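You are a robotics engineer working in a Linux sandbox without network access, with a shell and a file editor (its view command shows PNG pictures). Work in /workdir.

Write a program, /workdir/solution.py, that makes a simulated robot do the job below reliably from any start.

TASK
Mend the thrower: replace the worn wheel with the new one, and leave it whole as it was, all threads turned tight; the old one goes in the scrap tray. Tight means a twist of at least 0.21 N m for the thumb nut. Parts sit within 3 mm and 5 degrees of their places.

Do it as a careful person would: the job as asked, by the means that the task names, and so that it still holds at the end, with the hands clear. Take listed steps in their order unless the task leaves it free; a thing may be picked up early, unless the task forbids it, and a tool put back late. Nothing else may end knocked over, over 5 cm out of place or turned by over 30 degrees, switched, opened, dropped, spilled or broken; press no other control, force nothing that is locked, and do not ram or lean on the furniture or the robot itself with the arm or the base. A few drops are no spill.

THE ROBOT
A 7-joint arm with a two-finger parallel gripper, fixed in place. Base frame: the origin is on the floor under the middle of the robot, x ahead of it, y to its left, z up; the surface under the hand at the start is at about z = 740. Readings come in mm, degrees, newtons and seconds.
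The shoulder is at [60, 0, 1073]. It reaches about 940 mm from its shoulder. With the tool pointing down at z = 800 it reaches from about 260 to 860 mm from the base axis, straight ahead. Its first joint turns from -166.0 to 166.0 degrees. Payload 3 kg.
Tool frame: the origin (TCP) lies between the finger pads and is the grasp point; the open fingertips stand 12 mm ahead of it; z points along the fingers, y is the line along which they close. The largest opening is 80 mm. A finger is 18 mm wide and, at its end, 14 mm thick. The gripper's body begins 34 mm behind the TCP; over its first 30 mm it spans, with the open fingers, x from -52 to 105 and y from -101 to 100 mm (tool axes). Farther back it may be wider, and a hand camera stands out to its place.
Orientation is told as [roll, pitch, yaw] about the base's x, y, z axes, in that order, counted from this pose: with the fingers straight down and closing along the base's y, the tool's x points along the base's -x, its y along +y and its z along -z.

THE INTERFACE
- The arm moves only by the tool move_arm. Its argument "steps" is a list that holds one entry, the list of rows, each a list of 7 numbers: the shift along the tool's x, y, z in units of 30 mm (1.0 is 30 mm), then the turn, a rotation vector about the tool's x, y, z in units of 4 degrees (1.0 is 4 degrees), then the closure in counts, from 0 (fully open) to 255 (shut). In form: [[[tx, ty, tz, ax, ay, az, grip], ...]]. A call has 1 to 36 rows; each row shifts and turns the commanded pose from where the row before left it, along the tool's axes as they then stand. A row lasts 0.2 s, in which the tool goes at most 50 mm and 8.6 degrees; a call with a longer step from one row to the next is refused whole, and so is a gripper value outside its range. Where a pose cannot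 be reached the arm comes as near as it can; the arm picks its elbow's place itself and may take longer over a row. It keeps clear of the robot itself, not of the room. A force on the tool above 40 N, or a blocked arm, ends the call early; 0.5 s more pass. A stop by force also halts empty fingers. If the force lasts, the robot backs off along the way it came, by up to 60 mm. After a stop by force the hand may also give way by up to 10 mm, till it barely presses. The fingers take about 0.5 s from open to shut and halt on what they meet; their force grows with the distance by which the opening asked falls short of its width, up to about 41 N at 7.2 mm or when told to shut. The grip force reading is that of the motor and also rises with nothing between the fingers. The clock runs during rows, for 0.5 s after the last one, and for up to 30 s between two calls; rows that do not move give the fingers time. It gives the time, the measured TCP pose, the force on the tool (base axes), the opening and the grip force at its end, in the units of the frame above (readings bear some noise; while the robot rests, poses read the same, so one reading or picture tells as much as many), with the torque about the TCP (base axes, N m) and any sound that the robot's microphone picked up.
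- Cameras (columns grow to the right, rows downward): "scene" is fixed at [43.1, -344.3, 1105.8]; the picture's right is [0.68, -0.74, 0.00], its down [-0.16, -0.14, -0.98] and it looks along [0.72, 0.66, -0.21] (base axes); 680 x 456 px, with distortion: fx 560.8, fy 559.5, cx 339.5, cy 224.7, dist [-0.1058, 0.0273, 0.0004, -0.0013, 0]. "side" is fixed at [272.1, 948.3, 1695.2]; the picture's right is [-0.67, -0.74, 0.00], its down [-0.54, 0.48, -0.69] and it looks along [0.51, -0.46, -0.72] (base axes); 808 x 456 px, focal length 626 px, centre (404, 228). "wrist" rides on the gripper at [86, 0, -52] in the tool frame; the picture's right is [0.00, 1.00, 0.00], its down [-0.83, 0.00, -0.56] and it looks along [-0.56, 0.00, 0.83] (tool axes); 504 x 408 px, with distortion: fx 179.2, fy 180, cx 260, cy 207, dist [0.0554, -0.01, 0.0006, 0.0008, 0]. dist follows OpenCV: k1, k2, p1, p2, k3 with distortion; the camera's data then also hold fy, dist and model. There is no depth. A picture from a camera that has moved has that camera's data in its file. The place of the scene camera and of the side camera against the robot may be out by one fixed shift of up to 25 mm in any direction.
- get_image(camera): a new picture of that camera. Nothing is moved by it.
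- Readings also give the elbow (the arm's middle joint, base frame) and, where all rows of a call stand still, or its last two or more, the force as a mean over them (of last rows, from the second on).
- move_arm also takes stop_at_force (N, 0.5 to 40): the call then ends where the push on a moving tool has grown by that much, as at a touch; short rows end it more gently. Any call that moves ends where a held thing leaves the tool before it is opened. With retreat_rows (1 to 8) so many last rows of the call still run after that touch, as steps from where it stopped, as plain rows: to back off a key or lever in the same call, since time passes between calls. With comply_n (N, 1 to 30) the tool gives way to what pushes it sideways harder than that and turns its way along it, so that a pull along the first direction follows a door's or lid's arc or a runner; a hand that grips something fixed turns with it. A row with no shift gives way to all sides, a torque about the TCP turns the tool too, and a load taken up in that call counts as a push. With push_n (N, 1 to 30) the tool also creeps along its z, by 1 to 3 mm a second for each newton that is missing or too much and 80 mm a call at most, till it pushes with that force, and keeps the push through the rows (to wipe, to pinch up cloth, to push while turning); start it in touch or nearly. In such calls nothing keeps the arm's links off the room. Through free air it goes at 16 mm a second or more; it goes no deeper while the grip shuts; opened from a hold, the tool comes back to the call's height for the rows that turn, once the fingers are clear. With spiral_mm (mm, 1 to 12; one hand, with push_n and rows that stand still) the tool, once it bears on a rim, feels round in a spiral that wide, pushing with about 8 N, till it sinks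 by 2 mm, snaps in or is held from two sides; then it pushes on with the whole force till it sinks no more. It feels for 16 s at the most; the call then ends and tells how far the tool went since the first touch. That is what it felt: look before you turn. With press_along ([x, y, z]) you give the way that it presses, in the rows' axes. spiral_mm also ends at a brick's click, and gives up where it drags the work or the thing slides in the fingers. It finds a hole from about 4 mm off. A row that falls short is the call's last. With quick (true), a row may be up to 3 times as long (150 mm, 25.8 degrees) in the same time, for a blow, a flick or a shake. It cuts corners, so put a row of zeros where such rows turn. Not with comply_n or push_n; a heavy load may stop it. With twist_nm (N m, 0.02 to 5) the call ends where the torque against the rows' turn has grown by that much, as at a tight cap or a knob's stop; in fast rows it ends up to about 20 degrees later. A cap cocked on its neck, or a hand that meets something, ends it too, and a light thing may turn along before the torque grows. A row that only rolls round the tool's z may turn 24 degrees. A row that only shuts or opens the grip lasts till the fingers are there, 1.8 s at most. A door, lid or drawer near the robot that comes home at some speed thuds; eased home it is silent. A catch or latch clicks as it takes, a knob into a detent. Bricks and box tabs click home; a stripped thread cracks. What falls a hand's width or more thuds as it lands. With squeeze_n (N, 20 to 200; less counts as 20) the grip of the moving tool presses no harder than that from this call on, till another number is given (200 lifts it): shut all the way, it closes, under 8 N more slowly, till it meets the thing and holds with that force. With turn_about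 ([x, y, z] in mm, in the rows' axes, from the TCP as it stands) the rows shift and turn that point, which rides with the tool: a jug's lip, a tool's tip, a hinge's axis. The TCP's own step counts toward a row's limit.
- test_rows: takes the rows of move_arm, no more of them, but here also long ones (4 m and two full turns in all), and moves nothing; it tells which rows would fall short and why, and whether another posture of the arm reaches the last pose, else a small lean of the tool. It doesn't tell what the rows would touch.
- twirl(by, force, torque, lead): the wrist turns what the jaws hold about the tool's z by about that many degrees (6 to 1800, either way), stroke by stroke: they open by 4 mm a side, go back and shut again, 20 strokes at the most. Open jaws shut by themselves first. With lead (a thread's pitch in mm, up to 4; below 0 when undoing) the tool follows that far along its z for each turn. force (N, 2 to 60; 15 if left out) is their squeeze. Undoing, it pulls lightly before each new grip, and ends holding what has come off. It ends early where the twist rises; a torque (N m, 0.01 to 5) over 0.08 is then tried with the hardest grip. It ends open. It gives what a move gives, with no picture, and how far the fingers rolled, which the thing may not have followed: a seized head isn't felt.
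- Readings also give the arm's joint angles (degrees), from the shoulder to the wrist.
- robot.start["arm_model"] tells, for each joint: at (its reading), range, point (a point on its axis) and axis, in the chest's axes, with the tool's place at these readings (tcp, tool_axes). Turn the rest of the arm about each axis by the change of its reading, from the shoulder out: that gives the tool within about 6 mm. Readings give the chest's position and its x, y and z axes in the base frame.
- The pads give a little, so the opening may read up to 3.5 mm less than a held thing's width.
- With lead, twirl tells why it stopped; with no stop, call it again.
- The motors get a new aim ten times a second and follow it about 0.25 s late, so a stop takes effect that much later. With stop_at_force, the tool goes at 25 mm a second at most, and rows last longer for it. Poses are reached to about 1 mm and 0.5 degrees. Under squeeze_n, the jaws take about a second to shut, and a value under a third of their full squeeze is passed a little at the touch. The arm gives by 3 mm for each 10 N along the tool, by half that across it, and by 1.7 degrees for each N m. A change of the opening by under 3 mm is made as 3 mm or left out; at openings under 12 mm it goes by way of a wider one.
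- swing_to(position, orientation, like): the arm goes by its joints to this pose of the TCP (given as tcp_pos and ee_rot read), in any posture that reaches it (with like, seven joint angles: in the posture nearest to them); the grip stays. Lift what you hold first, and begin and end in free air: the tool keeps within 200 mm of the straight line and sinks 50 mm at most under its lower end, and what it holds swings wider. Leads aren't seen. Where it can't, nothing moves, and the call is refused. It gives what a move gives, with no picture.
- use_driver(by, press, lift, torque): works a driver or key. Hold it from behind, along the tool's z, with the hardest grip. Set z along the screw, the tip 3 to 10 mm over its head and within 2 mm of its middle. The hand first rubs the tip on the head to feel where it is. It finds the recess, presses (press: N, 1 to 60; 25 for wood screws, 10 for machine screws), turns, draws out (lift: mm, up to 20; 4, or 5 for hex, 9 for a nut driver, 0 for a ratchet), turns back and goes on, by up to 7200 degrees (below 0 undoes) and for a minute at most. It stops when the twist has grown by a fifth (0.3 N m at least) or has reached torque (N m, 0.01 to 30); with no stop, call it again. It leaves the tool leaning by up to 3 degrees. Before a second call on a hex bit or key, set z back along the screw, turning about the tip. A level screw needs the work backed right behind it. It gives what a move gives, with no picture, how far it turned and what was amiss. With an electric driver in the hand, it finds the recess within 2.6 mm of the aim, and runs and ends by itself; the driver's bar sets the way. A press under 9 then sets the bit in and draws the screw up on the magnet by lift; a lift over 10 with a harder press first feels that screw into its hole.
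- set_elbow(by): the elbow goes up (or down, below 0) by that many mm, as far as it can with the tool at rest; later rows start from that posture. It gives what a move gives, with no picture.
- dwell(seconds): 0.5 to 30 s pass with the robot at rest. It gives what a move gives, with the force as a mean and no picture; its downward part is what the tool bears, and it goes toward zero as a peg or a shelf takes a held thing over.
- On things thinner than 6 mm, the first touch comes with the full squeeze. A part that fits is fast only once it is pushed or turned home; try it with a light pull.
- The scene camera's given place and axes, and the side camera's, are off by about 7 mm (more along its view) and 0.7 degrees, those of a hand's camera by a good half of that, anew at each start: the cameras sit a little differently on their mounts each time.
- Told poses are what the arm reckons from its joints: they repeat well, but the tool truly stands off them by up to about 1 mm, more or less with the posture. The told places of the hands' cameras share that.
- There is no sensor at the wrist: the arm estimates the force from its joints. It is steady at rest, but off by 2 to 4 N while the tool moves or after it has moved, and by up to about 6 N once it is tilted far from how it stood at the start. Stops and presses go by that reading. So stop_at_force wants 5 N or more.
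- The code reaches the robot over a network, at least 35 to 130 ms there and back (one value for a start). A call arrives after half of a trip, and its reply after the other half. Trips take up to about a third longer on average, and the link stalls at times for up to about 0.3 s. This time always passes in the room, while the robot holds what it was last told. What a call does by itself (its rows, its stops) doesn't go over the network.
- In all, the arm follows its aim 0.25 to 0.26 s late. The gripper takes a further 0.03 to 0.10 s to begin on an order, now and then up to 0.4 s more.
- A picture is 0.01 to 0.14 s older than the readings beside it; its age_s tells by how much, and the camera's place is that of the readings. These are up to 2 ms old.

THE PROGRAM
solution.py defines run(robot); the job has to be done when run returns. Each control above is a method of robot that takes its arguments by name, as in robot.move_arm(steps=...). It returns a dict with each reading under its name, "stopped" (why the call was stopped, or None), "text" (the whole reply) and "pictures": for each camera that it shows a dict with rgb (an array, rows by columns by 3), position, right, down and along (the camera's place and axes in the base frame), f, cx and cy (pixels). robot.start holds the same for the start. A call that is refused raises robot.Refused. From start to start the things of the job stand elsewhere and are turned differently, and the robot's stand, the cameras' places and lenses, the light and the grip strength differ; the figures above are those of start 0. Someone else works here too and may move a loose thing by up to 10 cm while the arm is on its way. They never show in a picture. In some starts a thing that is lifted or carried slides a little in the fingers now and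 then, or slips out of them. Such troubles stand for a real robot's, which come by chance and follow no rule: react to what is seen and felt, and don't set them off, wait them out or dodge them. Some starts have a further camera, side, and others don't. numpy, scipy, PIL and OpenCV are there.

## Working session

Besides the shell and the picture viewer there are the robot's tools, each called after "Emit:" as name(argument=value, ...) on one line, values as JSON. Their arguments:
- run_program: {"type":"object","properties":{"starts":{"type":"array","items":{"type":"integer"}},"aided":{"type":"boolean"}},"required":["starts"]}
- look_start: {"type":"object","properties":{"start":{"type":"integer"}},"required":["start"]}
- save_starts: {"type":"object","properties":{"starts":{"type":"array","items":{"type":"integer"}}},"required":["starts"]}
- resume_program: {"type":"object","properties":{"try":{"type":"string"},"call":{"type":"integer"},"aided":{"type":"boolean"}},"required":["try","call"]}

Start 0 reads:
clock: 0.0
tcp_pos: [431.3, 75.9, 1136.0]
ee_rot: [0.0, 0.0, 0.0]
wrist_force: [-0.1, 0.0, 0.1]
moment: [0.0, 0.0, 0.0]
opening: 79.9
grasp_force: 0.1
joint angles: [8.9, -32.4, 2.3, 140.5, 1.3, 71.9, 10.4]
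elbow: [-39.1, -12.1, 1384.0]
chest position: [-0.0, 0.0, 1072.9]
chest axes: [[1.0, 0.0, 0.0], [0.0, 1.0, 0.0], [0.0, 0.0, 1.0]]
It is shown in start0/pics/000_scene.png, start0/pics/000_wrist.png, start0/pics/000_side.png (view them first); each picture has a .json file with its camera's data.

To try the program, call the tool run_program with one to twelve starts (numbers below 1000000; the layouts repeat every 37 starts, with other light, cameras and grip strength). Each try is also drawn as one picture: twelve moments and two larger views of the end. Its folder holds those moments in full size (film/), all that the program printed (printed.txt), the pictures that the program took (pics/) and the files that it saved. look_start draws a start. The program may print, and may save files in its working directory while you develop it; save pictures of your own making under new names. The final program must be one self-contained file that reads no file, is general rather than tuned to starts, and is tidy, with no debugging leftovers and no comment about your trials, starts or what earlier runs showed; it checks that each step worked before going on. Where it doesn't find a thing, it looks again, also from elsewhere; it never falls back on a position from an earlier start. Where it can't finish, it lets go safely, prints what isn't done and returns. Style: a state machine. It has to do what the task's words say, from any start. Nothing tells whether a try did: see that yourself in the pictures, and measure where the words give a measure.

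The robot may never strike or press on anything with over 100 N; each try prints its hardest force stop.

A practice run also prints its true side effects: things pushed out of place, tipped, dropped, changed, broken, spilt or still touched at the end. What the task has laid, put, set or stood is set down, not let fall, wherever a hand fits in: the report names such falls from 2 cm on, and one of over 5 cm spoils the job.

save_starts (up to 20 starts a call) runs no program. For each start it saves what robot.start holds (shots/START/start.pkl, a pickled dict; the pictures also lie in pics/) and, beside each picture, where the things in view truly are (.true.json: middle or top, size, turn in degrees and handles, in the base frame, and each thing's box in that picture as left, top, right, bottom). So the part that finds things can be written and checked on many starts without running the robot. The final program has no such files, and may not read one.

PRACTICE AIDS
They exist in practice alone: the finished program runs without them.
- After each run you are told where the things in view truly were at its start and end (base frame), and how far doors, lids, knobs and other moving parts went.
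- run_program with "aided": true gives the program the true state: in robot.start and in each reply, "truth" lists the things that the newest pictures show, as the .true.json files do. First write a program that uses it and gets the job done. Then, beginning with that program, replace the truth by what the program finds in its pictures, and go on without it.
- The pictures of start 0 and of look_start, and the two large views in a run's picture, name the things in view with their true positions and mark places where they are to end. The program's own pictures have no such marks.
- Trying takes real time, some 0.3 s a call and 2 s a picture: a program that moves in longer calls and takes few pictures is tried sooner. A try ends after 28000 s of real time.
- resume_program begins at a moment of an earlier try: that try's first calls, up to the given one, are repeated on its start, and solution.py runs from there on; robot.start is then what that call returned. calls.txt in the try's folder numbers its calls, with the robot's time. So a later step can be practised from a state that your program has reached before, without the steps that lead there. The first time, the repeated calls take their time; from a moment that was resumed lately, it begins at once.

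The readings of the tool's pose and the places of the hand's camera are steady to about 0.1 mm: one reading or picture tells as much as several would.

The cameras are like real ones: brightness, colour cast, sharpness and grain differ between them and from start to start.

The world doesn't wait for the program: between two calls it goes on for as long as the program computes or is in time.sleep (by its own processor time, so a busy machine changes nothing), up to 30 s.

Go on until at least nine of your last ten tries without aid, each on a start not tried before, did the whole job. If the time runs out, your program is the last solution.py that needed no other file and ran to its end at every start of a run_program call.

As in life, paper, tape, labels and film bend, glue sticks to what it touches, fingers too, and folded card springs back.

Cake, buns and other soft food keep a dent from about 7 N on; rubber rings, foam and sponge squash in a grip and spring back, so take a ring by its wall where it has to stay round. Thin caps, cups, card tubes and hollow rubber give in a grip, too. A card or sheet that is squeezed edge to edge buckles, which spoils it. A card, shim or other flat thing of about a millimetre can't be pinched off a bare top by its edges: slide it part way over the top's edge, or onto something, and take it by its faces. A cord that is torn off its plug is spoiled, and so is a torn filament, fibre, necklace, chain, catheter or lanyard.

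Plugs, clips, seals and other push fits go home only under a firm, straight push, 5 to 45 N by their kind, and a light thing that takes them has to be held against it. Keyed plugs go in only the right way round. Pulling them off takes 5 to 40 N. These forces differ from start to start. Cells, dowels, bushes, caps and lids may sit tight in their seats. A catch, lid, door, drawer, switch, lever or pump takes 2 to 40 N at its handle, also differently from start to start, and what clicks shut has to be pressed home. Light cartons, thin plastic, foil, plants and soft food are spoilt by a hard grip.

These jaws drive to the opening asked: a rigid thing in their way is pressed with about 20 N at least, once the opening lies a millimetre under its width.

```bash
cd /workdir; ls -laR . | head -50; cat start0/pics/*.json; nproc; python3 -V; pip list 2>/dev/null
```

```text
.:
total 16
drwxr-xr-x  4 agent agent 4096 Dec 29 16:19 .
drwxr-xr-x 22 root  root  4096 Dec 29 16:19 ..
drwxr-xr-x  2 agent agent 4096 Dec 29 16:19 pics
drwxr-xr-x  3 agent agent 4096 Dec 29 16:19 start0

./pics:
total 8
drwxr-xr-x 2 agent agent 4096 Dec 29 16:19 .
drwxr-xr-x 4 agent agent 4096 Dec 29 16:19 ..

./start0:
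total 12
drwxr-xr-x 3 agent agent 4096 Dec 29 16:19 .
drwxr-xr-x 4 agent agent 4096 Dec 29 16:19 ..
drwxr-xr-x 2 agent agent 4096 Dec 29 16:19 pics

./start0/pics:
total 1340
drwxr-xr-x 2 agent agent   4096 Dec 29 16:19 .
drwxr-xr-x 3 agent agent   4096 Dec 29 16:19 ..
-rw-r--r-- 1 agent agent    272 Jan  1  1970 000_scene.json
-rw-r--r-- 1 agent agent 486973 Jan  1  1970 000_scene.png
-rw-r--r-- 1 agent agent    197 Jan  1  1970 000_side.json
-rw-r--r-- 1 agent agent 604248 Jan  1  1970 000_side.png
-rw-r--r-- 1 agent agent    267 Jan  1  1970 000_wrist.json
-rw-r--r-- 1 agent agent 254085 Jan  1  1970 000_wrist.png
{"position": [43.1, -344.3, 1105.8], "right": [0.6762, -0.7368, 0.0], "down": [-0.1569, -0.144, -0.977], "along": [0.7198, 0.6606, -0.213], "f": 560.8, "cx": 339.5, "cy": 224.7, "fy": 559.5, "dist": [-0.1058, 0.0273, 0.0004, -0.0013, 0], "model": "radial", "age_s": 0.108}{"position": [272.1, 948.3, 1695.2], "right": [-0.6713, -0.7412, 0.0], "down": [-0.5352, 0.4847, -0.6918], "along": [0.5127, -0.4644, -0.7221], "f": 626.4, "cx": 404.0, "cy": 228.0, "age_s": 0.097}{"position": [344.9, 75.8, 1187.5], "right": [0.0007, 1.0, 0.0018], "down": [0.8273, -0.0016, 0.5618], "along": [0.5618, 0.0012, -0.8273], "f": 179.2, "cx": 260.0, "cy": 207.0, "fy": 180.0, "dist": [0.0554, -0.01, 0.0006, 0.0008, 0], "model": "radial", "age_s": 0.08}2
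Python 3.13.15
```

View /workdir/start0/pics/000_scene.png

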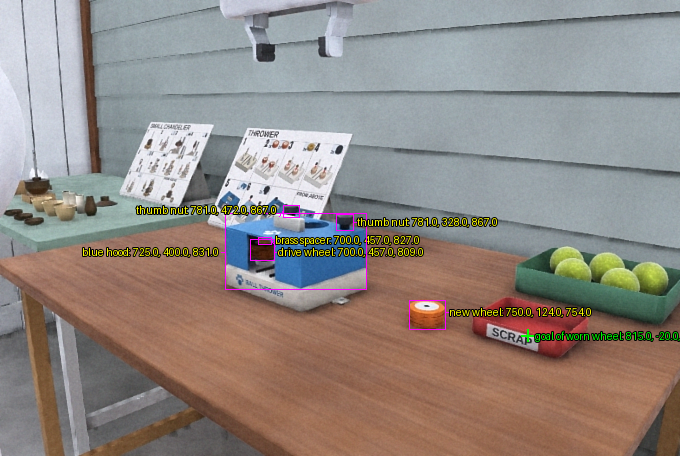

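View /workdir/start0/pics/000_wrist.png

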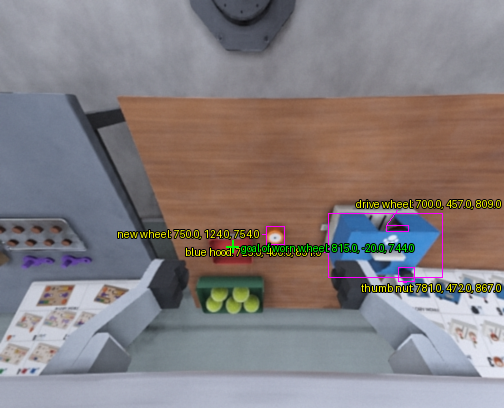

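View /workdir/start0/pics/000_side.png

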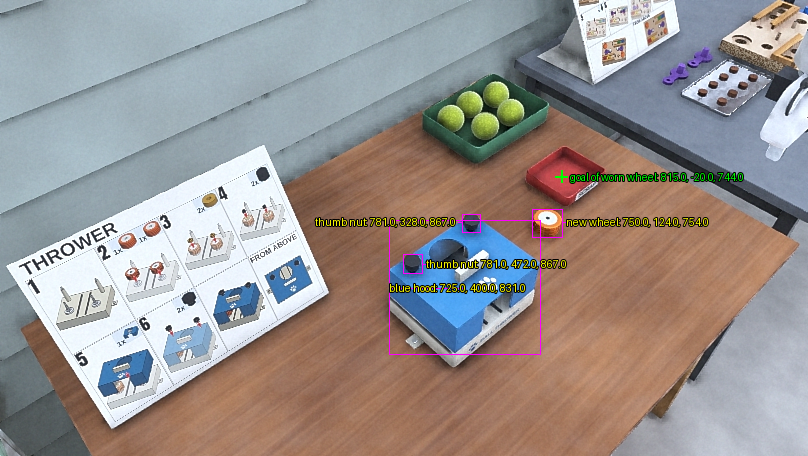

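```bash
cd /workdir; python3 -c "
from PIL import Image
im=Image.open('start0/pics/000_side.png').crop((0,140,340,440)).resize((1530,1350),Image.LANCZOS); im.save('/tmp/a.png')
im=Image.open('start0/pics/000_scene.png').crop((200,110,460,340)).resize((1300,1150),Image.LANCZOS); im.save('/tmp/b.png')
"; python3 -c "import cv2,scipy,numpy;print(cv2.__version__,scipy.__version__,numpy.__version__)"; free -g
```

```text
4.12.0 1.16.1 2.3.5
               total        used        free      shared  buff/cache   available
Mem:               3           0           3           0           0           3
Swap:              0           0           0
```

View /tmp/a.png

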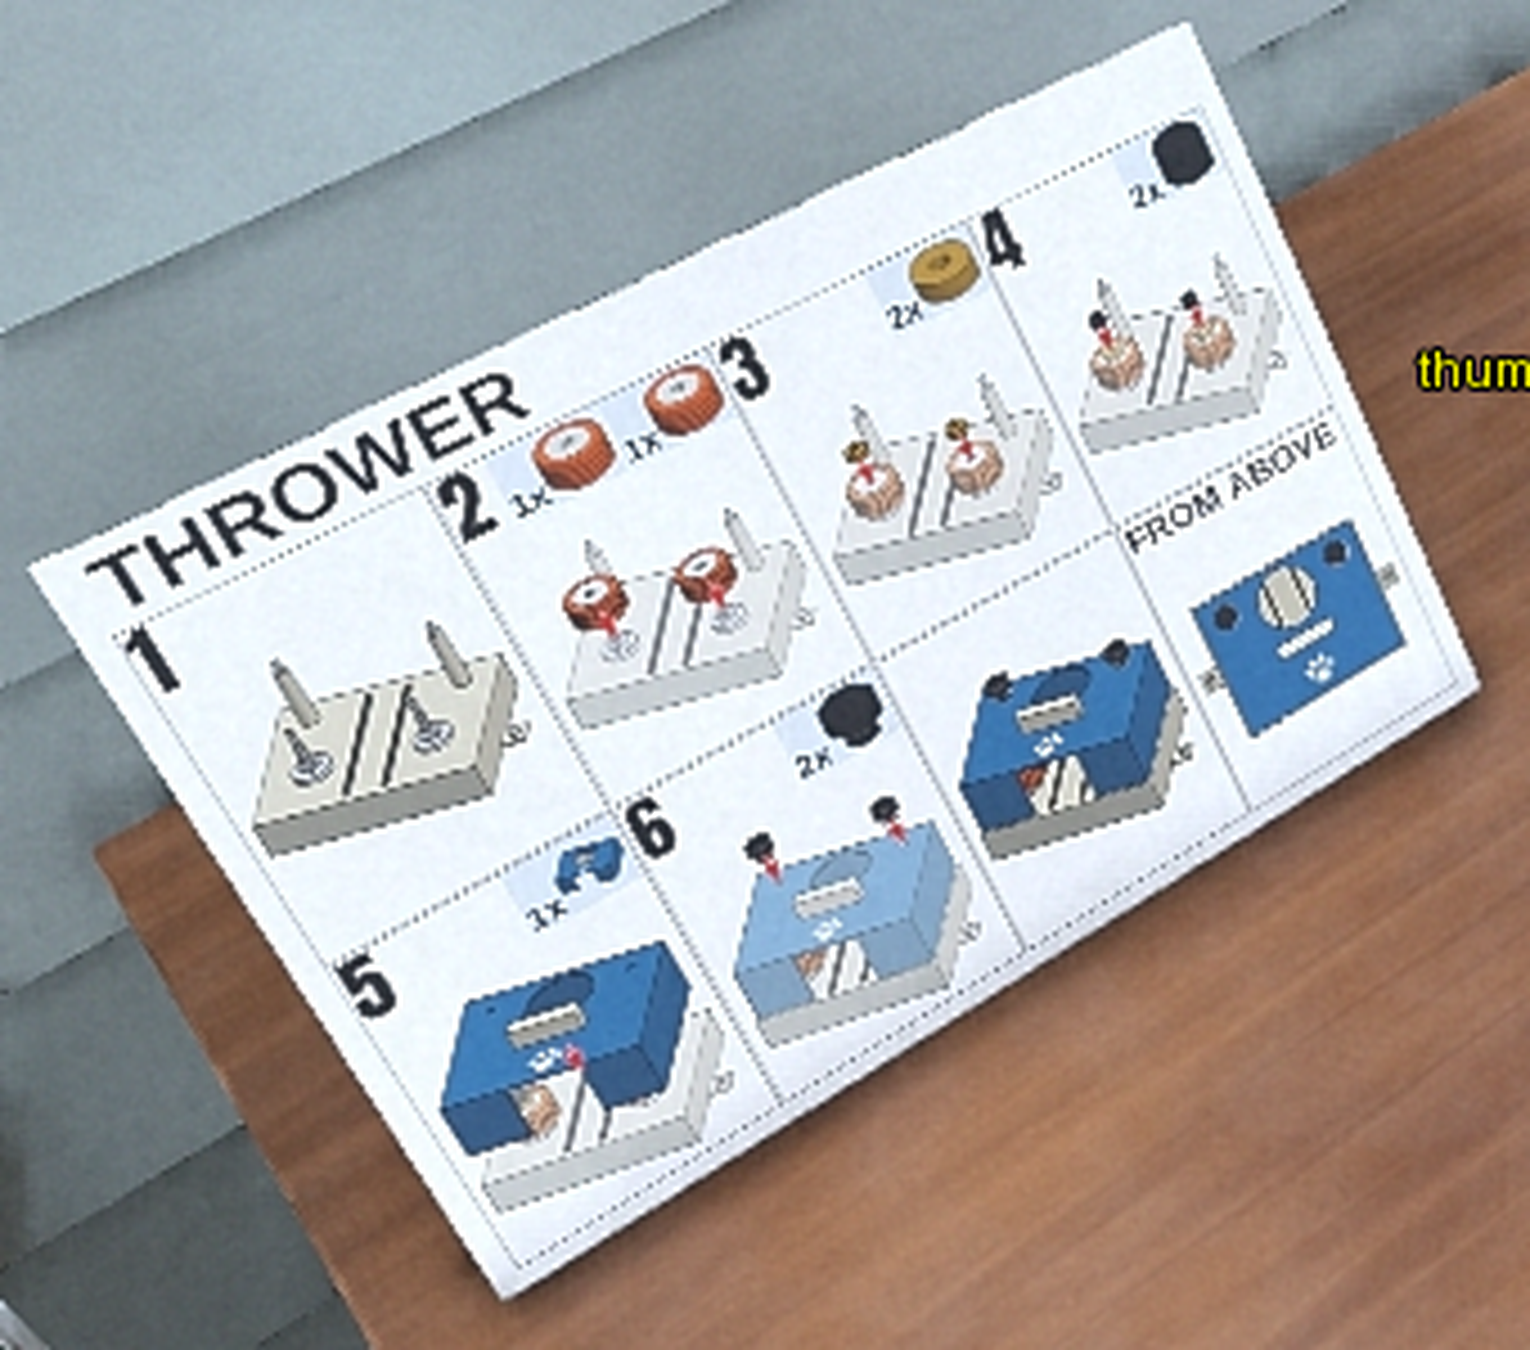

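Emit:
save_starts(starts=[0,1,2,3,4,5,6,7,8,9,10,11,12,13,14,15,16,17,18,19])

```text
shots/0: start.pkl, pics/000_scene.true.json, pics/000_wrist.true.json, pics/000_side.true.json
shots/1: start.pkl, pics/000_scene.true.json, pics/000_wrist.true.json, pics/000_side.true.json
shots/2: start.pkl, pics/000_scene.true.json, pics/000_wrist.true.json, pics/000_side.true.json
shots/3: start.pkl, pics/000_scene.true.json, pics/000_wrist.true.json, pics/000_side.true.json
shots/4: start.pkl, pics/000_scene.true.json, pics/000_wrist.true.json, pics/000_side.true.json
shots/5: start.pkl, pics/000_scene.true.json, pics/000_wrist.true.json, pics/000_side.true.json
shots/6: start.pkl, pics/000_scene.true.json, pics/000_wrist.true.json, pics/000_side.true.json
shots/7: start.pkl, pics/000_scene.true.json, pics/000_wrist.true.json, pics/000_side.true.json
shots/8: start.pkl, pics/000_scene.true.json, pics/000_wrist.true.json, pics/000_side.true.json
shots/9: start.pkl, pics/000_scene.true.json, pics/000_wrist.true.json, pics/000_side.true.json
shots/10: start.pkl, pics/000_scene.true.json, pics/000_wrist.true.json, pics/000_side.true.json
shots/11: start.pkl, pics/000_scene.true.json, pics/000_wrist.true.json, pics/000_side.true.json
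shots/12: start.pkl, pics/000_scene.true.json, pics/000_wrist.true.json, pics/000_side.true.json
shots/13: start.pkl, pics/000_scene.true.json, pics/000_wrist.true.json, pics/000_side.true.json
shots/14: start.pkl, pics/000_scene.true.json, pics/000_wrist.true.json, pics/000_side.true.json
shots/15: start.pkl, pics/000_scene.true.json, pics/000_wrist.true.json, pics/000_side.true.json
shots/16: start.pkl, pics/000_scene.true.json, pics/000_wrist.true.json, pics/000_side.true.json
shots/17: start.pkl, pics/000_scene.true.json, pics/000_wrist.true.json, pics/000_side.true.json
shots/18: start.pkl, pics/000_scene.true.json, pics/000_wrist.true.json, pics/000_side.true.json
shots/19: start.pkl, pics/000_scene.true.json, pics/000_wrist.true.json, pics/000_side.true.json
```

```bash
cd /workdir; ls shots/0 shots/0/pics; for c in scene wrist side; do cat shots/0/pics/000_$c.true.json; echo; done; python3 -c "
import pickle
s=pickle.load(open('shots/0/start.pkl','rb'))
for k,v in s.items():
    if k=='pictures':
        for c,p in v.items(): print(c,{a:(b if a!='rgb' else b.shape) for a,b in p.items()})
    else: print(k,repr(v))
"
```

```text
shots/0:
pics
start.pkl

shots/0/pics:
000_scene.json
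000_scene.png
000_scene.true.json
000_side.json
000_side.png
000_side.true.json
000_wrist.json
000_wrist.png
000_wrist.true.json
{"time_s": 0.0, "things": [{"name": "drive wheel", "centre": [700.0, 457.0, 809.0], "size": [56.0, 56.0, 28.0], "yaw": -90.0, "tilt": 0, "foot_top_z": [795.0, 823.0], "box": [250, 239, 274, 260]}, {"name": "brass spacer", "centre": [700.0, 457.0, 827.0], "size": [24.0, 24.0, 9.0], "yaw": -90.0, "tilt": 0, "foot_top_z": [823.0, 832.0], "box": [258, 237, 271, 244]}, {"name": "new wheel", "centre": [750.0, 124.0, 754.0], "size": [56.0, 56.0, 28.0], "yaw": 167.0, "tilt": 0, "foot_top_z": [740.0, 768.0], "box": [409, 300, 445, 329]}, {"name": "blue hood", "centre": [725.0, 400.0, 831.0], "size": [204.0, 164.0, 96.0], "yaw": -90.0, "tilt": 0, "foot_top_z": [783.0, 879.0], "box": [225, 213, 366, 289]}, {"name": "thumb nut", "centre": [781.0, 472.0, 867.0], "size": [30.0, 30.0, 24.0], "yaw": -90.0, "tilt": 0, "foot_top_z": [855.0, 879.0], "box": [283, 205, 299, 217]}, {"name": "thumb nut", "centre": [781.0, 328.0, 867.0], "size": [30.0, 30.0, 24.0], "yaw": -90.0, "tilt": 0, "foot_top_z": [855.0, 879.0], "box": [336, 214, 353, 230]}, {"name": "thrower scrap", "top": [815.0, -20.0, 744.0], "size": [134.0, 114.0], "yaw": -90.0}]}
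{"time_s": 0.0, "things": [{"name": "drive wheel", "centre": [700.0, 457.0, 809.0], "size": [56.0, 56.0, 28.0], "yaw": -90.0, "tilt": 0, "foot_top_z": [795.0, 823.0], "box": [386, 225, 408, 231]}, {"name": "brass spacer", "centre": [700.0, 457.0, 827.0], "size": [24.0, 24.0, 9.0], "yaw": -90.0, "tilt": 0, "foot_top_z": [823.0, 832.0]}, {"name": "new wheel", "centre": [750.0, 124.0, 754.0], "size": [56.0, 56.0, 28.0], "yaw": 167.0, "tilt": 0, "foot_top_z": [740.0, 768.0], "box": [266, 226, 284, 244]}, {"name": "blue hood", "centre": [725.0, 400.0, 831.0], "size": [204.0, 164.0, 96.0], "yaw": -90.0, "tilt": 0, "foot_top_z": [783.0, 879.0], "box": [328, 213, 442, 277]}, {"name": "thumb nut", "centre": [781.0, 472.0, 867.0], "size": [30.0, 30.0, 24.0], "yaw": -90.0, "tilt": 0, "foot_top_z": [855.0, 879.0], "box": [398, 267, 414, 281]}, {"name": "thumb nut", "centre": [781.0, 328.0, 867.0], "size": [30.0, 30.0, 24.0], "yaw": -90.0, "tilt": 0, "foot_top_z": [855.0, 879.0]}, {"name": "thrower scrap", "top": [815.0, -20.0, 744.0], "size": [134.0, 114.0], "yaw": -90.0}]}
{"time_s": 0.0, "things": [{"name": "drive wheel", "centre": [700.0, 457.0, 809.0], "size": [56.0, 56.0, 28.0], "yaw": -90.0, "tilt": 0, "foot_top_z": [795.0, 823.0]}, {"name": "brass spacer", "centre": [700.0, 457.0, 827.0], "size": [24.0, 24.0, 9.0], "yaw": -90.0, "tilt": 0, "foot_top_z": [823.0, 832.0]}, {"name": "new wheel", "centre": [750.0, 124.0, 754.0], "size": [56.0, 56.0, 28.0], "yaw": 167.0, "tilt": 0, "foot_top_z": [740.0, 768.0], "box": [532, 209, 562, 237]}, {"name": "blue hood", "centre": [725.0, 400.0, 831.0], "size": [204.0, 164.0, 96.0], "yaw": -90.0, "tilt": 0, "foot_top_z": [783.0, 879.0], "box": [389, 220, 540, 354]}, {"name": "thumb nut", "centre": [781.0, 472.0, 867.0], "size": [30.0, 30.0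, 24.0], "yaw": -90.0, "tilt": 0, "foot_top_z": [855.0, 879.0], "box": [403, 254, 422, 273]}, {"name": "thumb nut", "centre": [781.0, 328.0, 867.0], "size": [30.0, 30.0, 24.0], "yaw": -90.0, "tilt": 0, "foot_top_z": [855.0, 879.0], "box": [462, 214, 480, 232]}, {"name": "thrower scrap", "top": [815.0, -20.0, 744.0], "size": [134.0, 114.0], "yaw": -90.0}]}
stopped None
text 'clock: 0.0\ntcp_pos: [431.3, 75.9, 1136.0]\nee_rot: [0.0, 0.0, 0.0]\nwrist_force: [-0.1, 0.0, 0.1]\nmoment: [0.0, 0.0, 0.0]\nopening: 79.9\ngrasp_force: 0.1\njoint angles: [8.9, -32.4, 2.3, 140.5, 1.3, 71.9, 10.4]\nelbow: [-39.1, -12.1, 1384.0]\nchest position: [-0.0, 0.0, 1072.9]\nchest axes: [[1.0, 0.0, 0.0], [0.0, 1.0, 0.0], [0.0, 0.0, 1.0]]'
clock 0.0
tcp_pos [431.3, 75.9, 1136.0]
ee_rot [0.0, 0.0, 0.0]
wrist_force [-0.1, 0.0, 0.1]
moment [0.0, 0.0, 0.0]
opening 79.9
grasp_force 0.1
joint angles [8.9, -32.4, 2.3, 140.5, 1.3, 71.9, 10.4]
elbow [-39.1, -12.1, 1384.0]
chest position [-0.0, 0.0, 1072.9]
chest axes [[1.0, 0.0, 0.0], [0.0, 1.0, 0.0], [0.0, 0.0, 1.0]]
scene {'position': array([  43.1, -344.3, 1105.8]), 'right': array([ 0.6762, -0.7368,  0.    ]), 'down': array([-0.1569, -0.144 , -0.977 ]), 'along': array([ 0.7198,  0.6606, -0.213 ]), 'f': 560.8, 'cx': 339.5, 'cy': 224.7, 'fy': 559.5, 'dist': array([-0.1058,  0.0273,  0.0004, -0.0013,  0.    ]), 'model': 'radial', 'age_s': 0.108, 'rgb': (456, 680, 3)}
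wrist {'position': array([ 344.9,   75.8, 1187.5]), 'right': array([7.0e-04, 1.0e+00, 1.8e-03]), 'down': array([ 0.8273, -0.0016,  0.5618]), 'along': array([ 0.5618,  0.0012, -0.8273]), 'f': 179.2, 'cx': 260.0, 'cy': 207.0, 'fy': 180.0, 'dist': array([ 0.0554, -0.01  ,  0.0006,  0.0008,  0.    ]), 'model': 'radial', 'age_s': 0.08, 'rgb': (408, 504, 3)}
side {'position': array([ 272.1,  948.3, 1695.2]), 'right': array([-0.6713, -0.7412,  0.    ]), 'down': array([-0.5352,  0.4847, -0.6918]), 'along': array([ 0.5127, -0.4644, -0.7221]), 'f': 626.4, 'cx': 404.0, 'cy': 228.0, 'age_s': 0.097, 'rgb': (456, 808, 3)}
arm_model {'at': [8.86, -32.41, 2.26, 140.52, 1.32, 71.9, 10.36], 'range': [[-164.0, 164.0], [-99.0, 99.0], [-164.0, 164.0], [6.0, 174.0], [-164.0, 164.0], [-33.0, 179.0], [-209.0, 119.0]], 'point': [[60.0, 0.0, 0.0], [60.0, 0.0, 0.0], [-107.3, -26.1, 266.8], [-39.1, -12.2, 311.0], [344.8, 60.0, 269.9], [344.8, 60.0, 269.9], [431.3, 75.9, 162.9]], 'axis': [[0.0, 0.0, 1.0], [-0.154, 0.9881, 0.0], [-0.5295, -0.0825, 0.8443], [-0.1868, 0.9822, -0.0211], [0.9349, 0.1711, -0.3111], [-0.1798, 0.9837, 0.0007], [-0.0006, 0.0006, -1.0]], 'slides': [False, False, False, False, False, False, False], 'tcp': [431.3, 75.9, 62.9], 'tool_axes': [[-1.0, 0.0001, 0.0006], [0.0001, 1.0, 0.0006], [-0.0006, 0.0006, -1.0]]}
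```

Emit:
save_starts(starts=[20,21,22,23,24,25,26,27,28,29,30,31,32,33,34,35,36])

```text
shots/20: start.pkl, pics/000_scene.true.json, pics/000_wrist.true.json, pics/000_side.true.json
shots/21: start.pkl, pics/000_scene.true.json, pics/000_wrist.true.json, pics/000_side.true.json
shots/22: start.pkl, pics/000_scene.true.json, pics/000_wrist.true.json, pics/000_side.true.json
shots/23: start.pkl, pics/000_scene.true.json, pics/000_wrist.true.json, pics/000_side.true.json
shots/24: start.pkl, pics/000_scene.true.json, pics/000_wrist.true.json, pics/000_side.true.json
shots/25: start.pkl, pics/000_scene.true.json, pics/000_wrist.true.json, pics/000_side.true.json
shots/26: start.pkl, pics/000_scene.true.json, pics/000_wrist.true.json, pics/000_side.true.json
shots/27: start.pkl, pics/000_scene.true.json, pics/000_wrist.true.json, pics/000_side.true.json
shots/28: start.pkl, pics/000_scene.true.json, pics/000_wrist.true.json, pics/000_side.true.json
shots/29: start.pkl, pics/000_scene.true.json, pics/000_wrist.true.json, pics/000_side.true.json
shots/30: start.pkl, pics/000_scene.true.json, pics/000_wrist.true.json, pics/000_side.true.json
shots/31: start.pkl, pics/000_scene.true.json, pics/000_wrist.true.json, pics/000_side.true.json
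shots/32: start.pkl, pics/000_scene.true.json, pics/000_wrist.true.json, pics/000_side.true.json
shots/33: start.pkl, pics/000_scene.true.json, pics/000_wrist.true.json, pics/000_side.true.json
shots/34: start.pkl, pics/000_scene.true.json, pics/000_wrist.true.json, pics/000_side.true.json
shots/35: start.pkl, pics/000_scene.true.json, pics/000_wrist.true.json, pics/000_side.true.json
shots/36: start.pkl, pics/000_scene.true.json, pics/000_wrist.true.json, pics/000_side.true.json
```

```bash
cd /workdir; cat > /tmp/l.py <<'E'
import pickle,json,glob,numpy as np
from PIL import Image
for s in range(37):
    st=pickle.load(open(f'shots/{s}/start.pkl','rb'))
    th={}
    for f in glob.glob(f'shots/{s}/pics/*.true.json'):
        for t in json.load(open(f))['things']:
            th[(t['name'],tuple(t.get('centre',t.get('top'))))]=t
    print(s,st['tcp_pos'],st['ee_rot'],list(st['pictures']), st['pictures']['scene']['position'], st['pictures']['wrist']['f'],st['pictures']['wrist']['rgb'].shape)
    print('    ',' | '.join(f"{k[0]} {[int(x) for x in k[1]]} {t['yaw']}" + (f" {t['size']}" if k[0] in('blue hood','thrower scrap') else '') for k,t in sorted(th.items())))
for c in ['scene','wrist','side']:
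  for part in range(3):
    ims=[Image.open(f'shots/{s}/pics/000_{c}.png') for s in range(part*12,part*12+12+(part==2))]
    w,h=(500,335) if c!='wrist' else (500,405)
    M=Image.new('RGB',(w*4,h*((len(ims)+3)//4)))
    for i,im in enumerate(ims): M.paste(im.resize((w,h)),((i%4)*w,(i//4)*h))
    M.save(f'/tmp/m_{c}{part}.png')
E
python3 /tmp/l.py
```

```text
0 [431.3, 75.9, 1136.0] [0.0, 0.0, 0.0] ['scene', 'wrist', 'side'] [  43.1 -344.3 1105.8] 179.2 (408, 504, 3)
     blue hood [725, 400, 831] -90.0 [204.0, 164.0, 96.0] | brass spacer [700, 457, 827] -90.0 | drive wheel [700, 457, 809] -90.0 | new wheel [750, 124, 754] 167.0 | thrower scrap [815, -20, 744] -90.0 [134.0, 114.0] | thumb nut [781, 328, 867] -90.0 | thumb nut [781, 472, 867] -90.0
1 [-13.1, 418.7, 1120.4] [0.0, 0.1, 0.0] ['scene', 'wrist', 'side'] [ 329.5  -68.6 1634.5] 179.2 (408, 504, 3)
     blue hood [265, 689, 831] -45.0 [204.0, 164.0, 96.0] | new wheel [497, 658, 754] -135.0 | thrower scrap [626, 456, 744] -45.0 [134.0, 114.0] | thumb nut [254, 780, 867] -45.0 | thumb nut [356, 678, 867] -45.0 | worn wheel [288, 632, 809] -45.0
2 [414.0, 253.4, 1155.5] [0.0, 0.0, -0.1] ['scene', 'wrist', 'side'] [ 282.1 1070.4 1588.3] 179.2 (408, 504, 3)
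     blue hood [625, 400, 831] -90.0 [204.0, 164.0, 96.0] | new wheel [624, 135, 754] 54.0 | thrower scrap [715, -20, 744] -90.0 [134.0, 114.0] | thumb nut [681, 328, 867] -90.0 | thumb nut [681, 472, 867] -90.0
3 [200.5, 471.9, 1057.1] [0.0, 0.0, 0.1] ['scene', 'wrist', 'side'] [ 228.  -106.3 1428.8] 179.2 (408, 504, 3)
     blue hood [625, 500, 831] -90.0 [204.0, 164.0, 96.0] | drive wheel [600, 557, 809] -90.0 | new wheel [776, 351, 754] -10.0 | thrower scrap [644, 287, 744] -89.0 [134.0, 114.0] | thumb nut [681, 428, 867] -90.0 | thumb nut [681, 572, 867] -90.0 | worn wheel [600, 443, 809] -90.0
4 [119.0, 542.7, 1078.0] [0.1, 0.0, 0.0] ['scene', 'wrist', 'side'] [ 498.2 1234.5 1704.8] 179.2 (408, 504, 3)
     blue hood [625, 500, 831] -90.0 [204.0, 164.0, 96.0] | drive wheel [600, 557, 809] -90.0 | new wheel [666, 283, 754] 83.0 | thrower scrap [715, 80, 744] -90.0 [134.0, 114.0] | thumb nut [681, 428, 867] -90.0 | thumb nut [681, 572, 867] -90.0 | worn wheel [600, 443, 809] -90.0
5 [433.2, 227.8, 1076.9] [0.0, 0.1, -0.1] ['scene', 'wrist', 'side'] [ 223.9  838.6 1657.6] 179.2 (408, 504, 3)
     blue hood [625, 400, 831] -90.0 [204.0, 164.0, 96.0] | drive wheel [600, 457, 809] -90.0 | new wheel [730, 200, 754] 67.0 | thrower scrap [715, -20, 744] -90.0 [134.0, 114.0] | thumb nut [681, 328, 867] -90.0 | thumb nut [681, 472, 867] -90.0
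6 [478.4, 77.3, 1110.7] [-0.1, 0.0, 0.1] ['scene', 'wrist', 'side'] [ 418.6 -251.9 1442.5] 179.2 (408, 504, 3)
     blue hood [725, 400, 831] -90.0 [204.0, 164.0, 96.0] | drive wheel [700, 457, 809] -90.0 | new wheel [783, 194, 754] 90.0 | scrap tray [657, 150, 755] -80.0 | thrower scrap [657, 150, 744] -80.0 [134.0, 114.0] | thumb nut [781, 328, 867] -90.0 | thumb nut [781, 472, 867] -90.0
7 [528.7, 26.5, 1127.2] [0.0, 0.0, 0.0] ['scene', 'wrist', 'side'] [-135.2 -567.7 1187.8] 179.2 (408, 504, 3)
     blue hood [675, 400, 831] -90.0 [204.0, 164.0, 96.0] | brass spacer [650, 457, 827] -90.0 | drive wheel [650, 457, 809] -90.0 | new wheel [613, 62, 754] -126.0 | thrower scrap [765, 202, 744] -167.0 [134.0, 114.0] | thumb nut [731, 328, 867] -90.0 | thumb nut [731, 472, 867] -90.0
8 [166.0, 444.6, 1112.3] [0.0, 0.0, 0.0] ['scene', 'wrist', 'side'] [  44.1  964.9 1712.2] 179.2 (408, 504, 3)
     blue hood [625, 500, 831] -90.0 [204.0, 164.0, 96.0] | drive wheel [600, 557, 809] -90.0 | new wheel [577, 279, 754] 95.0 | thrower scrap [715, 80, 744] -90.0 [134.0, 114.0] | thumb nut [681, 428, 867] -90.0 | thumb nut [681, 572, 867] -90.0
9 [322.9, 457.3, 1071.7] [0.0, 0.0, 0.0] ['scene', 'wrist', 'side'] [ 505.4 1191.  1548.9] 179.2 (408, 504, 3)
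     blue hood [675, 400, 831] -90.0 [204.0, 164.0, 96.0] | new wheel [644, 95, 754] -5.0 | thrower scrap [765, -20, 744] -90.0 [134.0, 114.0] | thumb nut [731, 328, 867] -90.0 | thumb nut [731, 472, 867] -90.0 | worn wheel [650, 343, 809] -90.0
10 [458.0, -89.3, 1070.0] [0.0, 0.0, 0.0] ['scene', 'wrist', 'side'] [  27.7 1169.9 1574.2] 179.2 (408, 504, 3)
     blue hood [625, 500, 831] -90.0 [204.0, 164.0, 96.0] | new wheel [486, 250, 754] -125.0 | thrower scrap [731, 309, 744] 115.0 [134.0, 114.0] | thumb nut [681, 428, 867] -90.0 | thumb nut [681, 572, 867] -90.0 | worn wheel [600, 443, 809] -90.0
11 [468.3, 119.0, 1054.0] [-0.1, 0.1, 0.0] ['scene', 'wrist', 'side'] [  50.5 1196.3 1732.6] 179.2 (408, 504, 3)
     blue hood [625, 350, 831] -90.0 [204.0, 164.0, 96.0] | drive wheel [600, 407, 809] -90.0 | new wheel [475, 61, 754] -134.0 | scrap tray [694, 148, 755] 82.0 | thrower scrap [694, 148, 744] 82.0 [134.0, 114.0] | thumb nut [681, 278, 867] -90.0 | thumb nut [681, 422, 867] -90.0
12 [273.2, 395.3, 1146.0] [0.0, 0.0, 0.0] ['scene', 'wrist', 'side'] [ 259.9  962.7 1704.5] 179.2 (408, 504, 3)
     blue hood [625, 400, 831] -90.0 [204.0, 164.0, 96.0] | drive wheel [600, 457, 809] -90.0 | new wheel [536, 182, 754] -10.0 | thrower scrap [715, -20, 744] -90.0 [134.0, 114.0] | thumb nut [681, 328, 867] -90.0 | thumb nut [681, 472, 867] -90.0
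13 [384.7, 296.1, 1090.4] [0.1, -0.1, -0.1] ['scene', 'wrist', 'side'] [  60.1 1181.5 1712.7] 179.2 (408, 504, 3)
     blue hood [675, 300, 831] -90.0 [204.0, 164.0, 96.0] | drive wheel [650, 357, 809] -90.0 | new wheel [570, 31, 754] -121.0 | thrower scrap [765, -120, 744] -90.0 [134.0, 114.0] | thumb nut [731, 228, 867] -90.0 | thumb nut [731, 372, 867] -90.0 | worn wheel [650, 243, 809] -90.0
14 [280.7, 484.1, 1128.3] [0.0, 0.0, -0.1] ['scene', 'wrist', 'side'] [ 207.1 1296.3 1889.4] 179.2 (408, 504, 3)
     blue hood [725, 350, 831] -90.0 [204.0, 164.0, 96.0] | new wheel [694, 29, 754] 160.0 | thrower scrap [815, -70, 744] -90.0 [134.0, 114.0] | thumb nut [781, 278, 867] -90.0 | thumb nut [781, 422, 867] -90.0 | worn wheel [700, 293, 809] -90.0
15 [389.4, 244.1, 1130.9] [0.0, 0.1, 0.0] ['scene', 'wrist', 'side'] [ 360.   883.3 1694.9] 179.2 (408, 504, 3)
     blue hood [625, 350, 831] -90.0 [204.0, 164.0, 96.0] | drive wheel [600, 407, 809] -90.0 | new wheel [643, 94, 754] -1.0 | thrower scrap [715, -70, 744] -90.0 [134.0, 114.0] | thumb nut [681, 278, 867] -90.0 | thumb nut [681, 422, 867] -90.0
16 [425.4, 263.3, 1096.6] [0.0, 0.1, -0.2] ['scene', 'wrist', 'side'] [ 188.6 -172.1 1716.4] 179.2 (408, 504, 3)
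     blue hood [625, 300, 831] -90.0 [204.0, 164.0, 96.0] | new wheel [745, 24, 754] -140.0 | thrower scrap [715, -120, 744] -90.0 [134.0, 114.0] | thumb nut [681, 228, 867] -90.0 | thumb nut [681, 372, 867] -90.0
17 [416.2, -106.5, 1059.0] [0.0, 0.1, 0.0] ['scene', 'wrist', 'side'] [-232.5 1245.2 1260.6] 179.2 (408, 504, 3)
     blue hood [725, 300, 831] -90.0 [204.0, 164.0, 96.0] | drive wheel [700, 357, 809] -90.0 | new wheel [760, 14, 754] 62.0 | thrower scrap [815, -120, 744] -90.0 [134.0, 114.0] | thumb nut [781, 228, 867] -90.0 | thumb nut [781, 372, 867] -90.0 | worn wheel [700, 243, 809] -90.0
18 [476.8, 228.6, 1094.3] [0.0, 0.0, 0.1] ['scene', 'wrist', 'side'] [ 835.8  381.5 2230.3] 179.2 (408, 504, 3)
     blue hood [625, 300, 831] -90.0 [204.0, 164.0, 96.0] | new wheel [712, 131, 754] 27.0 | scrap tray [584, -38, 755] 146.0 | thrower scrap [584, -38, 744] 146.0 [134.0, 114.0] | thumb nut [681, 228, 867] -90.0 | thumb nut [681, 372, 867] -90.0
19 [335.4, 349.9, 1082.2] [0.0, 0.0, 0.1] ['scene', 'wrist', 'side'] [ 419.3  983.6 1550.4] 179.2 (408, 504, 3)
     blue hood [625, 350, 831] -90.0 [204.0, 164.0, 96.0] | drive wheel [600, 407, 809] -90.0 | new wheel [868, 263, 754] 93.0 | thrower scrap [715, -70, 744] -90.0 [134.0, 114.0] | thumb nut [681, 278, 867] -90.0 | thumb nut [681, 422, 867] -90.0 | worn wheel [600, 293, 809] -90.0
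20 [368.3, 421.2, 1068.6] [0.0, 0.0, -0.1] ['scene', 'wrist', 'side'] [ 335.9 -367.5 1508.8] 179.2 (408, 504, 3)
     blue hood [625, 400, 831] -90.0 [204.0, 164.0, 96.0] | new wheel [626, 188, 754] -94.0 | thrower scrap [715, -20, 744] -90.0 [134.0, 114.0] | thumb nut [681, 328, 867] -90.0 | thumb nut [681, 472, 867] -90.0 | worn wheel [600, 343, 809] -90.0
21 [444.5, 203.7, 1142.2] [0.0, 0.0, -0.1] ['scene', 'wrist', 'side'] [-101.2 -564.4 1182.5] 179.2 (408, 504, 3)
     blue hood [725, 300, 831] -90.0 [204.0, 164.0, 96.0] | brass spacer [700, 357, 827] -90.0 | drive wheel [700, 357, 809] -90.0 | new wheel [647, 74, 754] -74.0 | thrower scrap [826, 84, 744] -177.0 [134.0, 114.0] | thumb nut [781, 228, 867] -90.0 | thumb nut [781, 372, 867] -90.0
22 [390.0, 288.4, 1112.2] [0.0, 0.0, 0.0] ['scene', 'wrist', 'side'] [ 104.7 -453.6 1626. ] 179.2 (408, 504, 3)
     blue hood [625, 400, 831] -90.0 [204.0, 164.0, 96.0] | drive wheel [600, 457, 809] -90.0 | new wheel [567, 146, 754] -166.0 | thrower scrap [733, 199, 744] -151.0 [134.0, 114.0] | thumb nut [681, 328, 867] -90.0 | thumb nut [681, 472, 867] -90.0 | worn wheel [600, 343, 809] -90.0
23 [306.9, 301.6, 1134.7] [0.0, 0.0, 0.0] ['scene', 'wrist', 'side'] [-120.8 -666.3 1178.4] 179.2 (408, 504, 3)
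     blue hood [675, 300, 831] -90.0 [204.0, 164.0, 96.0] | brass spacer [650, 357, 827] -90.0 | drive wheel [650, 357, 809] -90.0 | new wheel [534, 15, 754] -121.0 | thrower scrap [768, 91, 744] -35.0 [134.0, 114.0] | thumb nut [731, 228, 867] -90.0 | thumb nut [731, 372, 867] -90.0
24 [280.1, 484.5, 1137.9] [-0.1, 0.0, 0.0] ['scene', 'wrist', 'side'] [ 350.  1047.8 1725.1] 179.2 (408, 504, 3)
     blue hood [625, 450, 831] -90.0 [204.0, 164.0, 96.0] | new wheel [612, 178, 754] 79.0 | thrower scrap [715, 30, 744] -90.0 [134.0, 114.0] | thumb nut [681, 378, 867] -90.0 | thumb nut [681, 522, 867] -90.0 | worn wheel [600, 393, 809] -90.0
25 [401.8, -0.5, 1096.4] [0.0, 0.1, -0.2] ['scene', 'wrist', 'side'] [-174.3 1094.5 1158.8] 179.2 (408, 504, 3)
     blue hood [675, 400, 831] -90.0 [204.0, 164.0, 96.0] | brass spacer [650, 343, 827] -90.0 | drive wheel [650, 457, 809] -90.0 | new wheel [448, 216, 754] -5.0 | thrower scrap [750, 142, 744] 146.0 [134.0, 114.0] | thumb nut [731, 328, 867] -90.0 | thumb nut [731, 472, 867] -90.0 | worn wheel [650, 343, 809] -90.0
26 [454.8, -49.6, 1106.5] [0.0, 0.0, -0.1] ['scene', 'wrist', 'side'] [ 297.4  955.  1485.1] 179.2 (408, 504, 3)
     blue hood [625, 300, 831] -90.0 [204.0, 164.0, 96.0] | new wheel [651, 83, 754] -130.0 | scrap tray [715, -120, 755] -90.0 | thrower scrap [715, -120, 744] -90.0 [134.0, 114.0] | thumb nut [681, 228, 867] -90.0 | thumb nut [681, 372, 867] -90.0
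27 [239.9, 421.7, 1087.5] [0.1, 0.1, -0.2] ['scene', 'wrist', 'side'] [  30.3 -383.  1125.5] 179.2 (408, 504, 3)
     blue hood [725, 350, 831] -90.0 [204.0, 164.0, 96.0] | brass spacer [700, 407, 827] -90.0 | drive wheel [700, 407, 809] -90.0 | new wheel [608, 226, 754] -91.0 | thrower scrap [690, 79, 744] -49.0 [134.0, 114.0] | thumb nut [781, 278, 867] -90.0 | thumb nut [781, 422, 867] -90.0 | worn wheel [700, 293, 809] -90.0
28 [312.2, 410.9, 1099.6] [0.0, 0.0, -0.2] ['scene', 'wrist', 'side'] [-183.5 1517.7 1164. ] 179.2 (408, 504, 3)
     blue hood [675, 450, 831] -90.0 [204.0, 164.0, 96.0] | brass spacer [650, 393, 827] -90.0 | drive wheel [650, 507, 809] -90.0 | new wheel [506, 210, 754] 38.0 | thrower scrap [651, 143, 744] -88.0 [134.0, 114.0] | thumb nut [731, 378, 867] -90.0 | thumb nut [731, 522, 867] -90.0 | worn wheel [650, 393, 809] -90.0
29 [329.8, 206.5, 1125.9] [0.0, -0.1, 0.0] ['scene', 'wrist', 'side'] [ 775.8 -467.5 1679.8] 179.2 (408, 504, 3)
     blue hood [477, 548, 831] -45.0 [204.0, 164.0, 96.0] | drive wheel [419, 571, 809] -45.0 | new wheel [692, 271, 754] -137.0 | thrower scrap [682, 466, 744] 122.0 [134.0, 114.0] | thumb nut [466, 639, 867] -45.0 | thumb nut [568, 537, 867] -45.0 | worn wheel [500, 490, 809] -45.0
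30 [163.2, 474.7, 1115.2] [-0.1, 0.0, -0.1] ['scene', 'wrist', 'side'] [ -95.8 1251.6 1088.7] 179.2 (408, 504, 3)
     blue hood [625, 450, 831] -90.0 [204.0, 164.0, 96.0] | brass spacer [600, 393, 827] -90.0 | new wheel [399, 314, 754] 108.0 | thrower scrap [537, 179, 744] 22.0 [134.0, 114.0] | thumb nut [681, 378, 867] -90.0 | thumb nut [681, 522, 867] -90.0 | worn wheel [600, 393, 809] -90.0
31 [251.0, 415.3, 1159.7] [0.0, 0.0, 0.0] ['scene', 'wrist', 'side'] [ 558.7 -442.  1481. ] 179.2 (408, 504, 3)
     blue hood [725, 350, 831] -90.0 [204.0, 164.0, 96.0] | new wheel [572, 111, 754] 29.0 | thrower scrap [741, 28, 744] 37.0 [134.0, 114.0] | thumb nut [781, 278, 867] -90.0 | thumb nut [781, 422, 867] -90.0 | worn wheel [700, 293, 809] -90.0
32 [197.3, 472.5, 1124.2] [0.0, 0.0, 0.1] ['scene', 'wrist', 'side'] [ 358.7 1211.  1675. ] 179.2 (408, 504, 3)
     blue hood [625, 500, 831] -90.0 [204.0, 164.0, 96.0] | drive wheel [600, 557, 809] -90.0 | new wheel [720, 241, 754] 167.0 | thrower scrap [715, 80, 744] -90.0 [134.0, 114.0] | thumb nut [681, 428, 867] -90.0 | thumb nut [681, 572, 867] -90.0 | worn wheel [600, 443, 809] -90.0
33 [136.0, 432.2, 1074.0] [0.0, 0.0, -0.1] ['scene', 'wrist', 'side'] [  25.7 1337.7 1852.5] 179.2 (408, 504, 3)
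     blue hood [625, 400, 831] -90.0 [204.0, 164.0, 96.0] | drive wheel [600, 457, 809] -90.0 | new wheel [404, 258, 754] 27.0 | thrower scrap [715, -20, 744] -90.0 [134.0, 114.0] | thumb nut [681, 328, 867] -90.0 | thumb nut [681, 472, 867] -90.0 | worn wheel [600, 343, 809] -90.0
34 [226.2, 398.5, 1107.9] [0.0, 0.0, 0.0] ['scene', 'wrist', 'side'] [-1131.5   519.1  1171.3] 179.2 (408, 504, 3)
     blue hood [194, 689, 831] -45.0 [204.0, 164.0, 96.0] | brass spacer [217, 631, 827] -45.0 | new wheel [329, 364, 754] 52.0 | thrower scrap [555, 456, 744] -45.0 [134.0, 114.0] | thumb nut [183, 780, 867] -45.0 | thumb nut [285, 678, 867] -45.0 | worn wheel [217, 631, 809] -45.0
35 [450.9, 56.2, 1138.4] [0.0, 0.0, 0.0] ['scene', 'wrist', 'side'] [ 489.5 1018.7 1550. ] 179.2 (408, 504, 3)
     blue hood [675, 350, 831] -90.0 [204.0, 164.0, 96.0] | drive wheel [650, 407, 809] -90.0 | new wheel [611, 91, 754] -95.0 | thrower scrap [780, 153, 744] -106.0 [134.0, 114.0] | thumb nut [731, 278, 867] -90.0 | thumb nut [731, 422, 867] -90.0 | worn wheel [650, 293, 809] -90.0
36 [335.6, 385.0, 1069.0] [0.0, 0.0, 0.0] ['scene', 'wrist', 'side'] [ 128.1 -467.3 1090.2] 179.2 (408, 504, 3)
     blue hood [725, 400, 831] -90.0 [204.0, 164.0, 96.0] | brass spacer [700, 457, 827] -90.0 | drive wheel [700, 457, 809] -90.0 | new wheel [842, 230, 754] -136.0 | thrower scrap [815, -20, 744] -90.0 [134.0, 114.0] | thumb nut [781, 328, 867] -90.0 | thumb nut [781, 472, 867] -90.0 | worn wheel [700, 343, 809] -90.0
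```

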